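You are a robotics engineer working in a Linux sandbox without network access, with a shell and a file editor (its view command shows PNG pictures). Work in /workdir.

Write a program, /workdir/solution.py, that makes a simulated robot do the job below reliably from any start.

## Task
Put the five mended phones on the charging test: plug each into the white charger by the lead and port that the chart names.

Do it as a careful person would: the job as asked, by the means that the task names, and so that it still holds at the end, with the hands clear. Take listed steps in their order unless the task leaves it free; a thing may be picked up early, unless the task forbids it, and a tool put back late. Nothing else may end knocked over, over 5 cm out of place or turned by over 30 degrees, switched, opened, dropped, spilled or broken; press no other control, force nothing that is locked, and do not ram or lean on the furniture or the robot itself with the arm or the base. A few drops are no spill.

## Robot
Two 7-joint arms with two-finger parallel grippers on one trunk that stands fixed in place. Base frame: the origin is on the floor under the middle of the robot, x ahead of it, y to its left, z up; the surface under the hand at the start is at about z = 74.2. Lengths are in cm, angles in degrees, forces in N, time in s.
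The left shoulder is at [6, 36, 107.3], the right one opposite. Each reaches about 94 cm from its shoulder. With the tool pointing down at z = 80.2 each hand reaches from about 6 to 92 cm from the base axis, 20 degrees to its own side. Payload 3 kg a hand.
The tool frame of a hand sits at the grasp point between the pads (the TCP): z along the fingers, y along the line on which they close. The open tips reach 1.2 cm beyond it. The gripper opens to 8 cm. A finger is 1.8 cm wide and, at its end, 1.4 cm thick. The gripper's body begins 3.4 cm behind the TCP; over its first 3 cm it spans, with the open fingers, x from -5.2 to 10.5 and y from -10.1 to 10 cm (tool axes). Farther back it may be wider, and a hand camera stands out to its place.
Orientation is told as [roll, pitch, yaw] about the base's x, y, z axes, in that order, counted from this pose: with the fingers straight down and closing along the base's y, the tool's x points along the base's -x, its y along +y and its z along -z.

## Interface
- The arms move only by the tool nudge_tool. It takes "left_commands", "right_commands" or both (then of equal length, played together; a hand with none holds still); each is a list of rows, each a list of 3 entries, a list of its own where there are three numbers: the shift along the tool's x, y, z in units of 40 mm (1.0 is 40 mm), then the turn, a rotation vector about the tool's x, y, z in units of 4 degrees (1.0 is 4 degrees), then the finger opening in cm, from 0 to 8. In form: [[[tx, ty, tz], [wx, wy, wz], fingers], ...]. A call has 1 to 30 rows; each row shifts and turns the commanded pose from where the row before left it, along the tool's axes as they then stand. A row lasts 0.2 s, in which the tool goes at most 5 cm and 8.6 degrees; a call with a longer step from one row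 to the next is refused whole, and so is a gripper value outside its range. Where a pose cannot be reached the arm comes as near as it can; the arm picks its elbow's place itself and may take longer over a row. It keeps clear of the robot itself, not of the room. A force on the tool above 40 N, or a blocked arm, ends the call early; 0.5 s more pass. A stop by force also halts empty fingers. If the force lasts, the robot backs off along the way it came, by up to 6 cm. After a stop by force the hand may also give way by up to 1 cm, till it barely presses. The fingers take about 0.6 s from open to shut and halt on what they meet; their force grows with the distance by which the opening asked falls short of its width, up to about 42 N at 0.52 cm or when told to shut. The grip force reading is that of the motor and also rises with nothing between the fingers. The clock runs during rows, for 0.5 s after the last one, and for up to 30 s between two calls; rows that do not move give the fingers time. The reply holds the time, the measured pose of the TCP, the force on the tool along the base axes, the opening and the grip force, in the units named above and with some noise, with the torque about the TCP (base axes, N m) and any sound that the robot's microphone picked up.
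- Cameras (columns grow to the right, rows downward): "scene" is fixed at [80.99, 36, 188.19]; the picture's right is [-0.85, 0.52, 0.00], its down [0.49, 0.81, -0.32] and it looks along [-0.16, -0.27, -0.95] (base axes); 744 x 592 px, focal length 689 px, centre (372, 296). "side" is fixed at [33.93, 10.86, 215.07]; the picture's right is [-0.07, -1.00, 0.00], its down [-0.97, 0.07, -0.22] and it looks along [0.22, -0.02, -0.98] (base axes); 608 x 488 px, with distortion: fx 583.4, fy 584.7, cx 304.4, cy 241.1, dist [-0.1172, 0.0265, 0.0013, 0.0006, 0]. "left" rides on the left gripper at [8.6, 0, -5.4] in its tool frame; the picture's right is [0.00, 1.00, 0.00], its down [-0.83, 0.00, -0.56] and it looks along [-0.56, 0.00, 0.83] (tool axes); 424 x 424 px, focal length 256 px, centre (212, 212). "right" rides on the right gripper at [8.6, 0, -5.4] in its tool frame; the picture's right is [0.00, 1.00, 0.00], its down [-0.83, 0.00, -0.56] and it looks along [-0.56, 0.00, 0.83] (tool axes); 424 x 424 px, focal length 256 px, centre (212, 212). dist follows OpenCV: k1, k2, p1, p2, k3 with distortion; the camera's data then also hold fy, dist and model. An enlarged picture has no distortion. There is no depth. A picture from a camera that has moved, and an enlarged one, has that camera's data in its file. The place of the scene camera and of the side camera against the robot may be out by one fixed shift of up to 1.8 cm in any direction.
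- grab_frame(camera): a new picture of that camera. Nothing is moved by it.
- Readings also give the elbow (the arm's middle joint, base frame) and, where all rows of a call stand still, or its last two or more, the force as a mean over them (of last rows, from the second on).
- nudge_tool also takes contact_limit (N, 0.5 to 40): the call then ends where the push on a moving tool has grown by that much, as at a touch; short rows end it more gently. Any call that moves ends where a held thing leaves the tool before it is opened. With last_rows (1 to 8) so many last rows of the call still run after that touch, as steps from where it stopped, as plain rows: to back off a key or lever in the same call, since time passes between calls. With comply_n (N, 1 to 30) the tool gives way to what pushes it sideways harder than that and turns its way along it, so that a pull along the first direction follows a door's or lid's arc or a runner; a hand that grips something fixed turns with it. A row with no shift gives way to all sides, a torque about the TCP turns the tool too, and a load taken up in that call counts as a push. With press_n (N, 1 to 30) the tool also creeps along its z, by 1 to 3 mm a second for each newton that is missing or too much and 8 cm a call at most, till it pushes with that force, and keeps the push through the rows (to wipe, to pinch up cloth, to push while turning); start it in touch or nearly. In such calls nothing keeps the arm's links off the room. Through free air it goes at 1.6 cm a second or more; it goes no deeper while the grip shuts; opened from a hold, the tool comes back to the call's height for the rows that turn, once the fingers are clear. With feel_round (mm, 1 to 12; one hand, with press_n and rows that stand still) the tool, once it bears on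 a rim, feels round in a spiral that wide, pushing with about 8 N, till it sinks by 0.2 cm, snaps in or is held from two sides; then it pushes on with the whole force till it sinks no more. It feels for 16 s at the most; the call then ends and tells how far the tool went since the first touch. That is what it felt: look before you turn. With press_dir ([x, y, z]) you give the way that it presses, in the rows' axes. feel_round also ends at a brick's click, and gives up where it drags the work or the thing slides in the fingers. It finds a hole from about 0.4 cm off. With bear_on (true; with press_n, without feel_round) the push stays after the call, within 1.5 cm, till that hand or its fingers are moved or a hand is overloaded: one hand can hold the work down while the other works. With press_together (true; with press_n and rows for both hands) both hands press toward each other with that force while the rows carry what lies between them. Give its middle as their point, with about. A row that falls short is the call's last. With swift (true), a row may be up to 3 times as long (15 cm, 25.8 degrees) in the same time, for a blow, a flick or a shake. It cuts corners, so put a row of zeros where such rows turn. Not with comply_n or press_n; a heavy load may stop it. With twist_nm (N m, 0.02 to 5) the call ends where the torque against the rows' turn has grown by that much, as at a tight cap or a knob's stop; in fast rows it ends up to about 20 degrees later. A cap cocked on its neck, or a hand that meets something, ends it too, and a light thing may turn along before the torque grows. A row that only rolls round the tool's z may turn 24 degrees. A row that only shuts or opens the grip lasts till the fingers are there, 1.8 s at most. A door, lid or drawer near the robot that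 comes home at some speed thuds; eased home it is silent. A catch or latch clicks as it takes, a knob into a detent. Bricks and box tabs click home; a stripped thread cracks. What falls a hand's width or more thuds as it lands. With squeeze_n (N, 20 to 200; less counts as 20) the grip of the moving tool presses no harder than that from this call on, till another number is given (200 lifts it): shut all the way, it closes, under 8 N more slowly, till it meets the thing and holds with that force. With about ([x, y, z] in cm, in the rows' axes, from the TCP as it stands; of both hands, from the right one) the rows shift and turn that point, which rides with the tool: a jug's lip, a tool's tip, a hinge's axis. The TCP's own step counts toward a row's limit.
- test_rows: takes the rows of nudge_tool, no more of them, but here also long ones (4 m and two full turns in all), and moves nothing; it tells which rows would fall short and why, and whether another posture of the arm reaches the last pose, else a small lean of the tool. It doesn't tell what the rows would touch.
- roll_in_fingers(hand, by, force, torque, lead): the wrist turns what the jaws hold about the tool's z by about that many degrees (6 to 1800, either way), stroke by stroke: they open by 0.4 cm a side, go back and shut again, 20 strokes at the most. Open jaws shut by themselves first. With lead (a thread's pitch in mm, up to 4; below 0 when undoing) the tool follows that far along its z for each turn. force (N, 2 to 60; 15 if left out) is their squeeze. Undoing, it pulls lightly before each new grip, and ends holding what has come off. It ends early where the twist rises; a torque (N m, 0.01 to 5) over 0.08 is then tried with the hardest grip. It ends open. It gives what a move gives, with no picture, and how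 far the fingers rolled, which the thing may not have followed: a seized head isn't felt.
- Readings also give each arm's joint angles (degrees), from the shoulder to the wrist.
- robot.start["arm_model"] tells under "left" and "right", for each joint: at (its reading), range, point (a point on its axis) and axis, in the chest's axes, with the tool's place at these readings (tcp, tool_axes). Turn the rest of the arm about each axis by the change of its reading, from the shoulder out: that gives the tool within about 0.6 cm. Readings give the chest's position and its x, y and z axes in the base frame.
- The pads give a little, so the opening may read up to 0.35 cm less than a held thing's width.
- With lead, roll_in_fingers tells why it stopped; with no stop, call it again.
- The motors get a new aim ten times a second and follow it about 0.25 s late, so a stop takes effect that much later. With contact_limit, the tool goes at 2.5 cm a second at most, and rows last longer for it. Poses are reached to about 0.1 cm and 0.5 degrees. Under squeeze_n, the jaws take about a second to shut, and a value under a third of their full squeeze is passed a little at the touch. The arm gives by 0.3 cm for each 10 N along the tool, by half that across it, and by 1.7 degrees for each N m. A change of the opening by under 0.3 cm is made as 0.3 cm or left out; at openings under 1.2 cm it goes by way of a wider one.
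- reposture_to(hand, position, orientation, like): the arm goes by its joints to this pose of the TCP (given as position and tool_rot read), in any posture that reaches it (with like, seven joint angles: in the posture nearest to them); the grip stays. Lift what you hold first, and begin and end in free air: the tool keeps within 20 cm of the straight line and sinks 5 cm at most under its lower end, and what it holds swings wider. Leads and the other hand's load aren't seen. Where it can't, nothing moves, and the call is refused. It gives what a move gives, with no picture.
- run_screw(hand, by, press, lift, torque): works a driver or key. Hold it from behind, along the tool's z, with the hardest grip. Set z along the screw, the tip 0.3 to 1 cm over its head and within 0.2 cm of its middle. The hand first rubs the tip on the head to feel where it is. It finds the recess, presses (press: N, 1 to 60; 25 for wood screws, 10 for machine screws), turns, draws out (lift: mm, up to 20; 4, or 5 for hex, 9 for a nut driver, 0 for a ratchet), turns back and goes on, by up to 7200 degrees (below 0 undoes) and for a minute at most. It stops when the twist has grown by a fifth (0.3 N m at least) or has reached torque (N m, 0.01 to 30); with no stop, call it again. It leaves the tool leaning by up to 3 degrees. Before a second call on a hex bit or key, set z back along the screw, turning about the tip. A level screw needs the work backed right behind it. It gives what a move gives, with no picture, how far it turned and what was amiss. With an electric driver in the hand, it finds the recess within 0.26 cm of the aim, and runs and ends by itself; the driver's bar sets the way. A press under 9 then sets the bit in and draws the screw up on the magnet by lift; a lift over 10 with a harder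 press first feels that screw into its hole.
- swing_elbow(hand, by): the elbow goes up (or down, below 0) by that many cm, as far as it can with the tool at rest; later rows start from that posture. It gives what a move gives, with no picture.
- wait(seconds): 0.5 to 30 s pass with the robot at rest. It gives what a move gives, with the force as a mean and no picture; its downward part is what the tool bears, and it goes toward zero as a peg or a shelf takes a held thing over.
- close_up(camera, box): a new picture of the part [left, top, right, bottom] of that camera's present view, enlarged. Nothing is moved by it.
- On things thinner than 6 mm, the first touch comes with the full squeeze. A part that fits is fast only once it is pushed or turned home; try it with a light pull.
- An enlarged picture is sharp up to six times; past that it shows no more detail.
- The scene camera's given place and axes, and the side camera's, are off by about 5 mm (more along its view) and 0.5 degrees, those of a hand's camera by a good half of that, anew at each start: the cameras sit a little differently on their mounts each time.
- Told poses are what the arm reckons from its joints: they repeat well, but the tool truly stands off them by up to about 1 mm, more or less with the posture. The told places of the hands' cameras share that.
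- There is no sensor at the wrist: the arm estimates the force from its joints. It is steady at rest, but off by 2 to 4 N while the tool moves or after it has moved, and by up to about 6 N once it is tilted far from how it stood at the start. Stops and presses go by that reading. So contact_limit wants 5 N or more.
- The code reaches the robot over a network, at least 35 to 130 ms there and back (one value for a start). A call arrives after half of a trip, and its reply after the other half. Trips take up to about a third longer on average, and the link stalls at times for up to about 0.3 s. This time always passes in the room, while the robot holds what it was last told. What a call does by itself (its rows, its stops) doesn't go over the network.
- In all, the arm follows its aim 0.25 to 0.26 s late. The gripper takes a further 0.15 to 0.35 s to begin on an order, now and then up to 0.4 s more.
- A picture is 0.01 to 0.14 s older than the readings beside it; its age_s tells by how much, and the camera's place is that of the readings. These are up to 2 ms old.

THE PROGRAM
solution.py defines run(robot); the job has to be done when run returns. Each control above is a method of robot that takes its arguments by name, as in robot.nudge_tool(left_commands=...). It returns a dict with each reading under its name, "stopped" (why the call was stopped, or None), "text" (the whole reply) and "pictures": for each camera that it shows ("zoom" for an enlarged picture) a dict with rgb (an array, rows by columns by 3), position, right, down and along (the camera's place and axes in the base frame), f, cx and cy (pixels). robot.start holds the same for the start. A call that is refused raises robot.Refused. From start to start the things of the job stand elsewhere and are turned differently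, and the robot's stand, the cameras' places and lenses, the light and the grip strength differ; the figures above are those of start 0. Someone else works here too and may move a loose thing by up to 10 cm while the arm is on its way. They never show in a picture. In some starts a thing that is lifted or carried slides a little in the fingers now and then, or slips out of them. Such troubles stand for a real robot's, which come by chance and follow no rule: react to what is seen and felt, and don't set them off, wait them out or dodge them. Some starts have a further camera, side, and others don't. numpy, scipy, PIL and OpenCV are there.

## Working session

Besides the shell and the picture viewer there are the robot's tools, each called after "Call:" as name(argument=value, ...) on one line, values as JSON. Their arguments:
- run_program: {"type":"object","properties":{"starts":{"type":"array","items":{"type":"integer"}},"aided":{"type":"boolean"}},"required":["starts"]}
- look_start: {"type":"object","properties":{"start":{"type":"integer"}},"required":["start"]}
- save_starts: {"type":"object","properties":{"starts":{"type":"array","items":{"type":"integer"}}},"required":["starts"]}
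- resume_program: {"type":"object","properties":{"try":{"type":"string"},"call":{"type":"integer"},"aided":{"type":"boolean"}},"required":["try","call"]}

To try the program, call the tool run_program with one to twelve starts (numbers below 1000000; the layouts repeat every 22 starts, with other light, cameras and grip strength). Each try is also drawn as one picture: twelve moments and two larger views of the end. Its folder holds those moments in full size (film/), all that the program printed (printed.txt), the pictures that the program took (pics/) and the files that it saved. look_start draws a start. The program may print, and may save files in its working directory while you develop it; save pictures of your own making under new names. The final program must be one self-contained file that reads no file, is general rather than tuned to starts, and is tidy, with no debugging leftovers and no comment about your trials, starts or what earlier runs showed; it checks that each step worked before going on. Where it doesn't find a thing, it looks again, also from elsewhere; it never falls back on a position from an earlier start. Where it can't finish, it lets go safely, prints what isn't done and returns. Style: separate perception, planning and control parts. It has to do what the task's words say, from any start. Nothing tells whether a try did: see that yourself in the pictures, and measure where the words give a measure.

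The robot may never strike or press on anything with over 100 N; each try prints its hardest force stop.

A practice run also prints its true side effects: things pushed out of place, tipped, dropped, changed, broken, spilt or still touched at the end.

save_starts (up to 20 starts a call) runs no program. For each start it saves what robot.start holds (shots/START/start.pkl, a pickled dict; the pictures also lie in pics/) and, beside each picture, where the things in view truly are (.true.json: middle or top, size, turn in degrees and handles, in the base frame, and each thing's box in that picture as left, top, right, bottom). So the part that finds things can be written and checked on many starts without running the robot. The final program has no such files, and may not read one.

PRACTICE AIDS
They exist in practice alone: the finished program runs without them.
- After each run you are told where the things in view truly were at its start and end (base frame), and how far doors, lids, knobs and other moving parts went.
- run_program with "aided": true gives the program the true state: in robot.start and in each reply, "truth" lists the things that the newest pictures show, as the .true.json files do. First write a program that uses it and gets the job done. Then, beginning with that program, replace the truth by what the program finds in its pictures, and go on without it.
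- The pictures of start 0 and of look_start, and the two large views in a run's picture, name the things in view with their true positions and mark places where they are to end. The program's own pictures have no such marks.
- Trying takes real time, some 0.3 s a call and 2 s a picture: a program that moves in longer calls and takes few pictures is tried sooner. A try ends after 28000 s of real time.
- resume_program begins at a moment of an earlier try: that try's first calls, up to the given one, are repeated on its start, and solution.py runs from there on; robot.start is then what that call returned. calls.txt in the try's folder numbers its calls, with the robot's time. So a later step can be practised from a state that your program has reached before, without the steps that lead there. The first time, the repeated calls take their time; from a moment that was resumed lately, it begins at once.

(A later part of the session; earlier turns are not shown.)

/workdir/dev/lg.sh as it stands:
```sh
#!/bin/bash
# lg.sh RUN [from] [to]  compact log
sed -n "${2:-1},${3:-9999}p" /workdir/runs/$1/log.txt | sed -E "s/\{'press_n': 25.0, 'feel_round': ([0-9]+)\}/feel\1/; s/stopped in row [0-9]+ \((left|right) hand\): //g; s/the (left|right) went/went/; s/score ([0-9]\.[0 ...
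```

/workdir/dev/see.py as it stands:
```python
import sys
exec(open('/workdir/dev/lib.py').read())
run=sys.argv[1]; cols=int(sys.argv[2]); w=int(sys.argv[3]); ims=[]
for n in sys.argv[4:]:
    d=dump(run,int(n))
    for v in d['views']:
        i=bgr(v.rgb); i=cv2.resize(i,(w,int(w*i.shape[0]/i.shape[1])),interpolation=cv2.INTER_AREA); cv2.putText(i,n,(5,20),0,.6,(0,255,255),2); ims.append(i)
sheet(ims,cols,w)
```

View /workdir/runs/019_start39/film.png

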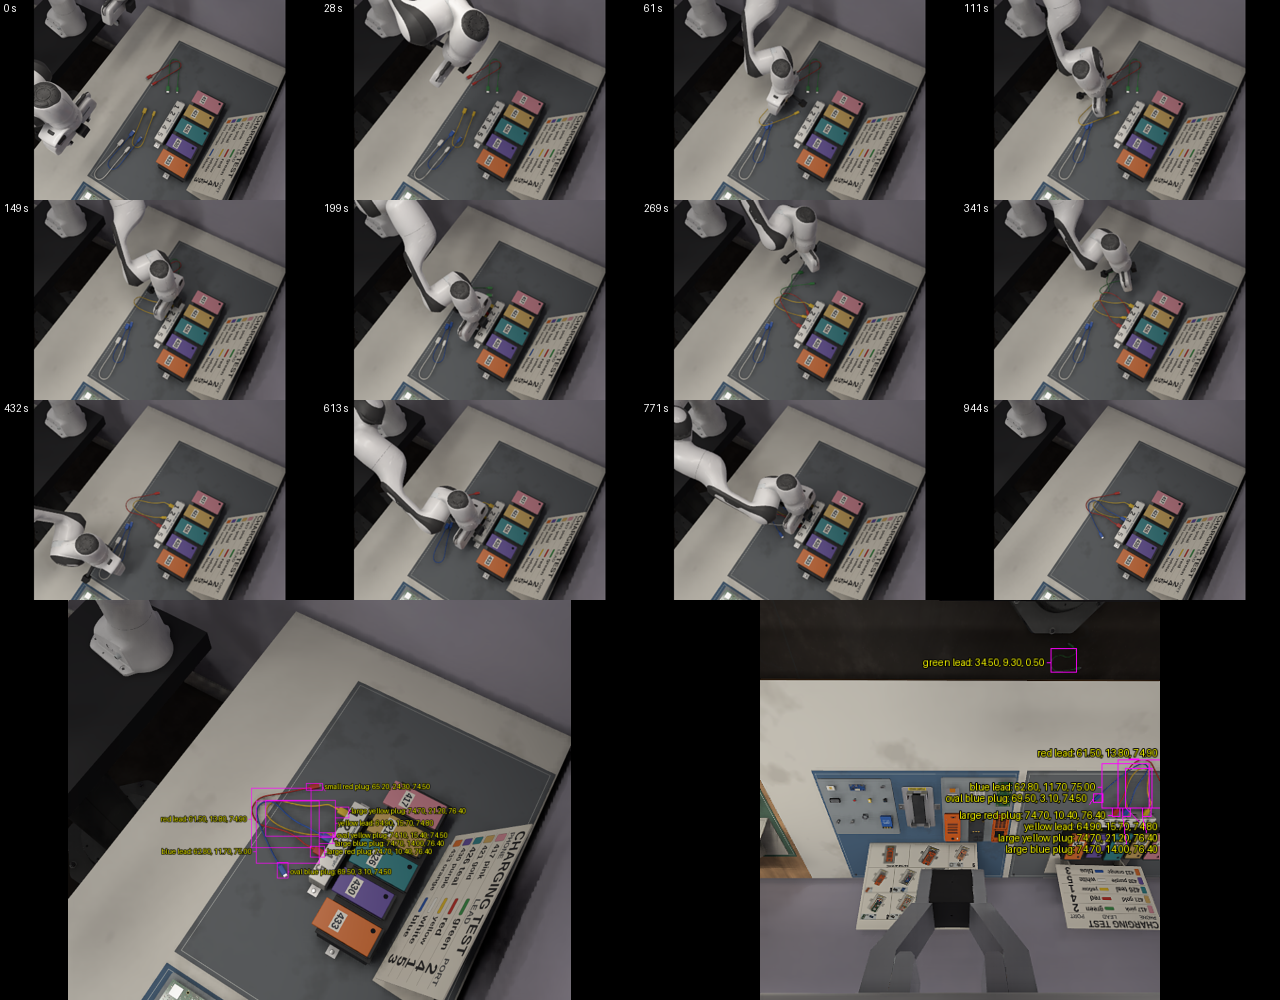

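```bash
cd /workdir && W=200 dev/lg.sh 019_start27 | grep -v -E "touch -?0\.[01]|grip 1\.[0145]|feel2 .*went: \[-?0\.0" | cut -c1-200
```

```text
[28 25s] ORDERS [80.69,8.88] 0.31 [0.0,0.02,-0.03,0.02,-0.0] [(green,0,[5.2,3.8]),(red,1,[5.3,-3.5]),(yellow,2,[5.1,7.4]),(white,3,[5.3,-7.1]),(blue,4,[5.2,0.2])] cam [[0.04,-0.22,-0.48],[0.09,0.34,0.
[39 28s] SCENE d001 gL(6,18,-57|0.98) gS(3,20,-59|0.88) rL(19,18,-92|0.99) rS(15,19,-86|0.99) yL(15,11,58|0.99) yS(11,8,59|0.98) wL(17,-5,92|1.00) wS(13,-4,94|1.00) bL(13,-15,96|0.95) bS(8,-15,93|0.94
[39 28s] STEP yellow large left cost 0.0 cord 0.0 at [15.12,10.55] pth -15.0 0.0 58 goal None
[41 38s]   aim d002 err [-0.02,-0.09] 0 z 74.6 tilt 90
[50 56s]   port d003 [75.42,16.22,76.37] moved [-0.09,-0.07,0.05] score 0.93
[51 56s]   held d004 [-0.01,-0.0,-0.03] up -0.5 score 0.99 true [0.07,-0.03,-0.09] yaw 1.0 tilt 91
[53 60s]    . l feel4 [73.89,16.17,77.56] [0.1,-12.8,0.0] F [-2.2,-0.6,0.2] 1.49 [went: [0.76,0.01,0.07],heard: snap,sank; ]
[54 82s]   seat -0.1 off [0.1,-0.03,0.12]
[67 88s] SCENE d005 gL(6,18,-58|0.98) gS(2,20,-55|0.88) rL(19,18,-92|0.98) rS(15,19,-86|0.99) yS(9,9,39|0.86) wL(17,-5,92|1.00) wS(13,-4,94|1.00) bL(12,-15,94|0.95) bS(8,-15,93|0.95)
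[67 88s] STEP white large right cost 6.29 cord 0.0 at [17.11,-4.6] pth -15.0 0.0 92 goal None
[70 102s]   aim d006 err [-0.04,-0.03] 1 z 74.6 tilt 90
[79 119s]   port d007 [75.4,1.79,76.36] moved [-0.02,0.04,0.04] score 0.99
[80 119s]   held d008 [-0.58,-0.0,0.31] up 8.5 score 1.0 true [0.1,-0.08,-0.12] yaw 0.0 tilt 89
[82 123s]    . r feel4 [74.58,2.09,77.96] [-0.6,-2.7,-0.1] F [-2.4,0.4,0.7] 1.49 [went: [1.46,0.26,0.86],sank; ]
[83 154s]   seat -0.12 off [0.12,0.0,1.2]
[97 167s] SCENE d009 gL(6,18,-57|0.98) gS(2,20,-59|0.85) rL(19,18,-97|0.98) rS(15,19,-86|0.99) yS(9,9,39|0.85) wS(7,-3,46|1.00) bL(12,-15,94|0.95) bS(8,-15,94|0.95)
[97 167s] STEP green large left cost 18.05 cord 0.0 at [6.24,17.64] pth -15.0 0.0 -57 goal None
[99 175s]   aim d010 err [-0.1,-0.04] 0 z 74.6 tilt 90
[109 200s]   port d011 [75.38,12.65,76.37] moved [-0.1,-0.01,0.05] score 1.0
[110 200s]   held d012 [0.03,0.0,-0.06] up -1.5 score 0.91 true [0.12,0.03,-0.09] yaw 0.0 tilt 90
[112 203s]    . l feel4 [73.87,12.64,77.57] [0.3,-13.0,-1.3] F [-1.2,-0.3,2.1] 1.49 [went: [0.79,0.06,0.09],heard: snap,sank; ]
[113 229s]   seat -0.16 off [0.16,-0.01,0.1]
[126 236s] SCENE d013 gS(11,12,17|0.99) rL(19,18,-96|0.98) rS(16,18,-88|0.99) yS(9,9,38|0.87) wS(7,-3,46|1.00) bL(12,-15,95|0.95) bS(8,-15,94|0.95)
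[126 236s] STEP red large left cost 19.78 cord 0.0 at [19.28,18.32] pth -15.0 0.0 -96 goal None
[128 244s]   aim d014 err [-0.15,0.04] 0 z 74.6 tilt 90
[137 266s]   port d015 [75.48,5.43,76.36] moved [0.04,0.04,0.04] score 1.0
[138 266s]   held d016 [-0.01,-0.0,-0.03] up -1.5 score 0.99 true [0.07,-0.02,-0.07] yaw 1.0 tilt 90
[142 271s]    . l feel4 [73.88,5.38,77.57] [0.9,-12.9,0.0] F [-1.9,-0.5,1.5] 1.49 [went: [0.78,-0.03,0.11],heard: snap,sank; ]
[143 293s]   seat -0.05 off [0.05,-0.06,0.15]
[156 299s] SCENE d017 gS(11,12,20|0.99) rS(13,13,29|0.99) yS(8,9,40|0.90) wS(7,-7,1|0.73) !ERR 4.0 44 bL(12,-15,95|0.95) bS(8,-15,93|0.95)
[156 299s] STEP blue large right cost 27.46 cord 0.0 at [12.37,-15.36] pth -15.0 0.0 95 goal ([17.3,-18.0],0)
[159 312s]   aim d018 err [-0.06,-0.03] 0 z 74.6 tilt 90
[181 343s] SCENE d019 gS(11,12,21|0.99) rS(13,13,30|0.99) yS(8,9,39|0.93) wS(7,-7,1|0.87) !ERR 4.0 44 bL(17,-16,26|0.97) bS(11,-16,46|0.89)
[181 343s] STEP blue large left cost 18.38 cord 0.0 at [16.69,-16.24] pth -15.0 0.0 26 goal None
[183 350s]   aim d020 err [-0.05,-0.09] 0 z 74.6 tilt 89
[192 369s]   port d021 [75.48,9.04,76.37] moved [0.02,0.02,0.05] score 1.0
[193 369s]   held d022 [-0.08,-0.0,0.07] up -2.5 score 0.97 true [0.12,0.01,-0.06] yaw 0.0 tilt 90
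[196 374s]    . l feel4 [73.77,8.98,77.48] [0.5,-14.7,0.2] F [-1.8,-0.3,1.6] 1.49 [went: [0.75,-0.01,0.1],heard: snap,sank; ]
[197 396s]   seat 0.12 off [-0.12,-0.05,0.16]
[210 402s] SCENE d023 gS(11,12,21|0.99) rS(13,13,28|0.99) yS(8,9,40|0.90) wS(7,-7,-3|0.76) !ERR 4.1 48 bS(12,-15,-11|0.96)
[210 402s] STEP blue small left cost 8.66 cord 0.0 at [11.52,-15.19] pth -15.0 0.0 -11 goal ([26.1,-20.7],-80)
[212 410s]   aim d024 err [-0.08,-0.0] 0 z 74.5 tilt 90
[233 440s] SCENE d025 gS(11,12,21|0.99) rS(13,13,30|0.99) yS(8,9,40|0.93) wS(7,-7,-3|0.82) !ERR 4.1 48 bS(26,-21,-101|0.98)
[233 440s] STEP blue small left cost 11.97 cord 0.0 at [25.97,-20.59] pth -15.0 0.0 -101 goal ([29.1,-16.2],-80)
[235 449s]   aim d026 err [-0.16,0.04] 0 z 74.3 tilt 90
[256 476s] SCENE d027 gS(11,12,21|0.99) rS(13,13,30|0.99) yS(8,9,39|0.92) wS(7,-7,-5|0.77) !ERR 4.1 50 bS(29,-17,-107|0.98)
[256 476s] STEP white small left cost 14.55 cord 2.0 at [11.53,-6.81] pth -15.0 0.0 6 goal ([26.8,-21.2],-80)
[258 484s]   aim d028
[262 492s]   touch 0.35
[262 492s] TROUBLE something lies under the fingers
[275 498s] SCENE d029 gS(11,12,21|0.99) rS(13,13,29|0.99) yS(8,9,40|0.93) wS(7,-7,-5|0.76) !ERR 3.9 49 bS(29,-17,-106|0.98)
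[275 498s] STEP white small left cost 23.24 cord 7.0 at [16.45,-5.98] pth -15.0 0.0 -10 goal ([21.6,-20.8],-80)
[277 506s]   aim d030
[282 515s]   grip 0.24 35.5
[299 543s] SCENE d031 gS(11,12,21|0.99) rS(13,13,29|0.99) yS(8,9,39|0.93) wS(12,-13,47|1.00) bS(29,-17,-107|0.98)
[299 543s] STEP white small left cost 16.76 cord 0.0 at [12.29,-12.81] pth -15.0 0.0 47 goal ([32.1,-8.7],-80)
[301 550s]   aim d032 err [0.07,-0.09] -2 z 74.5 tilt 90
[323 583s] SCENE d033 gS(11,12,21|0.99) rS(13,13,28|0.99) yS(8,9,40|0.91) wS(26,-16,-25|0.89) !ERR 8.4 21 bS(29,-17,-105|0.93)
[323 583s] STEP blue small left cost 23.08 cord 3.0 at [27.67,-11.88] pth -15.0 0.0 -107 goal ([26.9,-2.2],-80)
[325 593s]   aim d034
[330 602s]   grip 0.19 34.9
[346 622s] SCENE d035 gS(11,12,21|0.99) rS(13,13,30|0.99) yS(8,9,40|0.92) wS(29,-8,-36|0.89) bS(26,-8,-97|0.98)
[346 622s] STEP blue small left cost 22.84 cord 2.0 at [25.91,-4.17] pth -15.0 0.0 -97 goal ([26.8,-13.7],-80)
[348 631s]   aim d036
[353 641s]   grip 0.22 34.7
[369 662s] SCENE d037 gS(11,12,21|0.99) rS(13,13,30|0.99) yS(8,9,41|0.92) wS(29,-8,-37|0.87) bS(26,-18,-99|0.99)
[371 671s]   gap d038 yellow large (-0.07,0.99) true [75.55,16.2,76.4] port [75.42,16.22,76.37]
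[373 672s]   gap d039 green large (-0.07,0.99) true [75.45,12.6,76.4] port [75.38,12.65,76.37]
[375 673s]   gap d040 blue large (0.05,0.98) true [75.55,9.0,76.4] port [75.48,9.04,76.37]
[377 674s]   gap d041 red large (0.03,0.98) true [75.55,5.4,76.4] port [75.48,5.43,76.36]
[379 675s]   gap d042 white large None true [55.78,-6.83,74.4] port [75.4,1.79,76.36]
[381 677s]   gap d043 white large None true [55.78,-6.83,74.4] port [75.4,1.79,76.36]
[383 679s]   gap d044 white large None true [55.78,-6.83,74.4] port [75.4,1.79,76.36]
[385 681s]   gap d045 white large None true [55.78,-6.83,74.4] port [75.4,1.79,76.36]
[387 682s]   gap d046 white large None true [55.78,-6.83,74.4] port [75.4,1.79,76.36]
[398 684s] SCENE d047 gS(11,12,22|0.99) rS(13,13,30|0.99) yS(8,9,40|0.92) wL(26,-15,-23|0.65) wS(29,-8,-36|0.89) bS(26,-18,-99|0.98)
[398 684s] STEP white large left cost 30.32 cord 2.0 at [30.2,-13.87] pth -15.0 0.0 -25 goal ([21.5,-15.0],0)
[400 692s]   aim d048
[405 701s]   grip 0.22 35.1
[421 721s] SCENE d049 gS(11,12,22|0.99) rS(13,13,30|0.99) yS(8,9,40|0.91) wL(17,-15,8|1.00) wS(27,-9,27|0.88) bS(25,-18,-106|0.88)
[421 721s] STEP white large left cost 20.56 cord 0.0 at [16.8,-14.87] pth -15.0 0.0 8 goal None
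[423 729s]   aim d050 err [0.04,-0.1] 1 z 74.7 tilt 85
[432 750s]   port d051 [75.33,1.84,76.42] moved [-0.09,0.09,0.1] score 1.0
[433 750s]   held d052 [-0.21,-0.0,0.28] up 3.5 score 0.93 true [-0.04,-0.04,0.02] yaw -1.0 tilt 88
[437 755s]    . l feel4 [73.66,1.73,77.68] [0.8,-8.2,0.7] F [-0.8,0.5,0.6] 1.49 [went: [0.57,-0.05,0.49],sank; ]
[438 780s]   seat None off [-0.28,-0.1,0.48]
[443 790s]   port d053 [75.38,1.85,76.4] moved [0.05,0.01,-0.02] score 1.0
[444 790s]   held d054 [-0.14,-0.0,0.19] up 4.0 score 0.81 true [-0.07,0.02,0.03] yaw 1.0 tilt 91
[448 796s]    . l feel6 [74.07,1.76,77.6] [1.1,-8.4,0.1] F [-3.5,0.4,0.9] 1.49 [went: [0.97,0.01,0.38],heard: snap,sank; ]
[449 819s]   seat -0.12 off [0.12,-0.1,0.33]
[462 826s] SCENE d055 gS(11,12,22|0.99) rS(13,13,30|0.99) yS(8,9,40|0.91) wS(25,2,70|0.90) bS(24,-16,-91|0.98)
[462 826s] STEP yellow small left cost 24.46 cord 5.0 at [14.39,7.21] pth 0.0 0.0 6 goal ([27.2,8.1],80)
[464 833s]   aim d056
[469 842s]   grip 0.22 35.2
[470 842s]    . l {contact_limit: 9.0} [66.59,15.88,79.35] [0.3,0.0,6.2] F [6.5,0.4,-3.0] 0.22 [contact; ]
[470 845s] TROUBLE a move was stopped: the force on the tool changed by as much as was asked; 
[471 845s]    . l {contact_limit: 20} [66.13,15.85,82.33] [-0.3,0.1,6.2] F [2.1,-1.4,-1.2] 0.22 [heard: pop]
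[472 847s]    . l {contact_limit: 9.0} [66.21,15.84,75.77] [0.2,-0.1,6.2] F [-0.5,0.2,2.5] 0.22 [contact; ]
[485 858s] SCENE d057 gS(11,12,26|0.99) rS(13,13,29|0.99) yS(7,10,41|0.66) wS(25,2,75|0.92) bS(24,-16,-92|0.98)
[485 858s] STEP blue small left cost 25.32 cord 0.0 at [23.57,-16.42] pth -15.0 0.0 -92 goal ([26.1,-20.7],-80)
[487 866s]   aim d058 err [-0.15,0.06] 0 z 74.4 tilt 87
[508 892s] SCENE d059 gS(11,12,27|0.99) rS(13,13,30|0.99) yS(7,9,35|0.68) wS(25,1,84|0.84) bS(26,-21,-103|0.99)
[508 892s] STEP blue small left cost 28.43 cord 0.0 at [25.7,-21.11] pth -15.0 0.0 -103 goal ([29.1,-16.2],-80)
[510 901s]   aim d060 err [-0.14,0.07] 0 z 74.4 tilt 87
[531 928s] SCENE d061 gS(11,12,27|0.99) rS(13,13,30|0.99) yS(7,9,35|0.67) wS(25,1,84|0.92) bS(29,-17,-105|0.98)
[531 928s] STEP white small left cost 26.41 cord 5.0 at [22.79,-4.27] pth -15.0 0.0 159 goal ([21.3,-22.8],-80)
[533 940s]   aim d062
[538 949s]   grip 0.24 34.1
[555 977s] SCENE d063 gS(11,12,26|0.99) rS(13,13,31|0.99) yS(7,10,40|0.66) wS(17,-27,-5|0.99) bS(29,-17,-109|0.98)
[555 977s] STEP white small left cost 35.0 cord 0.0 at [16.86,-26.5] pth -15.0 0.0 -5 goal None
[557 985s]   aim d064 err [-0.3,-0.05] 2 z 74.8 tilt 92
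[567 1013s]   port d065 [81.12,1.47,80.1] moved [0.41,0.19,0.05] score 0.98
[568 1013s]   held d066 [0.54,0.0,0.69] up -17.0 score 0.93 true [0.34,-0.06,0.09] yaw -1.0 tilt 92
[568 1013s] TROUBLE the plug sits badly in the fingers
[583 1034s] SCENE d067 gS(11,12,27|0.99) rS(13,13,30|0.99) yS(7,9,35|0.69) wS(17,-27,-31|0.99) bS(29,-17,-109|0.98)
[583 1034s] STEP white small left cost 27.83 cord 4.0 at [20.81,-22.94] pth -15.0 0.0 -90 goal ([22.6,-23.7],-80)
[585 1043s]   aim d068
[590 1052s]   grip 0.19 35.0
[606 1072s] SCENE d069 gS(11,12,26|0.99) rS(13,13,30|0.99) yS(7,9,35|0.67) wS(19,-28,-28|0.99) bS(29,-17,-108|0.99)
[606 1072s] STEP blue small right cost 35.4 cord 0.0 at [28.81,-17.1] pth -15.0 0.0 -108 goal None
[609 1084s]   aim d070 err [-0.15,0.15] 1 z 74.4 tilt 86
[619 1112s]   port d071 [81.08,-6.2,79.98] moved [0.3,0.02,-0.07] score 0.98
[620 1112s]   held d072 [-0.07,-0.0,-0.04] up -2.0 score 0.87 true [0.11,-0.08,0.01] yaw 0.0 tilt 88
[624 1117s]    . r feel4 [79.59,-6.24,81.08] [-1.9,-14.0,2.2] F [-6.3,0.9,0.8] 1.08 [went: [0.77,-0.12,-0.09],heard: snap,sank; ]
[625 1145s]   seat -0.09 off [0.09,-0.03,0.03]
[639 1158s] SCENE d073 gS(11,12,27|0.99) rS(13,13,31|0.99) yS(7,9,35|0.67) wS(19,-28,-29|0.99)
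[639 1158s] STEP red small left cost 38.96 cord 0.0 at [12.67,13.06] pth -15.0 0.0 31 goal ([26.2,11.8],40)
[641 1165s]   aim d074 err [-0.03,-0.05] 2 z 74.5 tilt 90
[645 1172s]   touch 0.49
[645 1172s] TROUBLE something lies under the fingers
[658 1179s] SCENE d075 gS(11,12,27|0.99) rS(13,13,33|0.99) yS(7,9,33|0.67) wS(19,-28,-34|0.99)
[658 1179s] STEP white small left cost 42.32 cord 0.0 at [18.73,-27.75] pth -15.0 0.0 -34 goal None
[660 1187s]   aim d076 err [0.27,-0.05] 2 z 74.8 tilt 96
[670 1216s]   port d077 [81.14,1.44,80.1] moved [0.43,0.16,0.05] score 0.98
[671 1216s]   held d078 [0.04,0.0,-0.03] up 8.5 score 0.87 true [-0.3,-0.03,0.04] yaw 0.0 tilt 96
[673 1218s]    . l feel4 [80.1,1.36,81.26] [0.4,-4.7,0.3] F [-2.9,0.8,1.9] 1.08 [left hand out of reach,approached as far as the arm can: row 5 (row 5: the arm is stretched; short by 0.0 cm and 0.0 de
[674 1224s]    . l feel2 [80.16,1.37,81.39] [-1.8,-4.5,0.6] F [-6.2,-0.9,0.2] 1.08 [left hand out of reach,approached as far as the arm can: row 2,3,4,5 (row 2: the arm is stretched; short by 0.0 cm a
[674 1241s]   seat -0.51 off [0.51,-0.06,0.08]
[687 1247s] SCENE d079 gS(11,12,27|0.99) rS(13,13,33|0.99) yS(7,9,37|0.67)
[687 1247s] STEP red small left cost 50.4 cord 2.0 at [16.1,10.84] pth -15.0 180.0 35 goal ([26.6,11.3],80)
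[689 1256s]   aim d080
[693 1263s]   touch 0.33
[693 1263s] TROUBLE something lies under the fingers
[706 1272s] SCENE d081 gS(11,12,31|0.99) rS(13,13,34|0.99) yS(7,10,40|0.69)
[706 1272s] STEP red small left cost 55.73 cord 4.0 at [17.66,9.6] pth -15.0 180.0 38 goal ([27.0,6.3],80)
[708 1281s]   aim d082
[712 1289s]   touch 0.31
[712 1289s] TROUBLE something lies under the fingers
[725 1298s] SCENE d083 gS(11,12,33|0.99) rS(13,13,34|0.99) yS(7,10,41|0.68)
[725 1298s] STEP red small left cost 59.9 cord 0.0 at [12.69,13.12] pth -15.0 0.0 34 goal ([26.2,11.8],40)
[727 1304s]   aim d084 err [-0.03,-0.05] 1 z 74.5 tilt 90
[731 1312s]   touch 0.47
[731 1312s] TROUBLE something lies under the fingers
[744 1318s] SCENE d085 gS(10,12,32|0.99) rS(13,13,35|0.99) yS(7,10,41|0.68)
[744 1318s] STEP yellow small left cost 73.53 cord 4.0 at [12.16,6.13] pth -15.0 0.0 33 goal ([27.1,-2.7],-80)
[746 1325s]   aim d086
[750 1332s]   touch 0.32
[750 1332s] TROUBLE something lies under the fingers
[763 1339s] SCENE d087 gS(10,12,31|0.99) rS(13,13,36|0.99) yS(7,10,36|0.71)
[763 1339s] STEP yellow small left cost 74.39 cord 2.0 at [10.85,7.57] pth -15.0 0.0 32 goal ([29.8,-0.2],-80)
[765 1345s]   aim d088
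[769 1353s]   touch 0.33
[769 1353s] TROUBLE something lies under the fingers
[771 1357s] DEV ABORT
[772 1362s] END real 1001 cpu 145
```

```bash
cd /workdir && python dev/see.py 019_start27 3 420 8 52 54 66 78 72 && cp v/t.png v/a.png && python dev/see.py 019_start27 2 700 13 55 && cp v/t.png v/b.png
```

```text
(no output)
```

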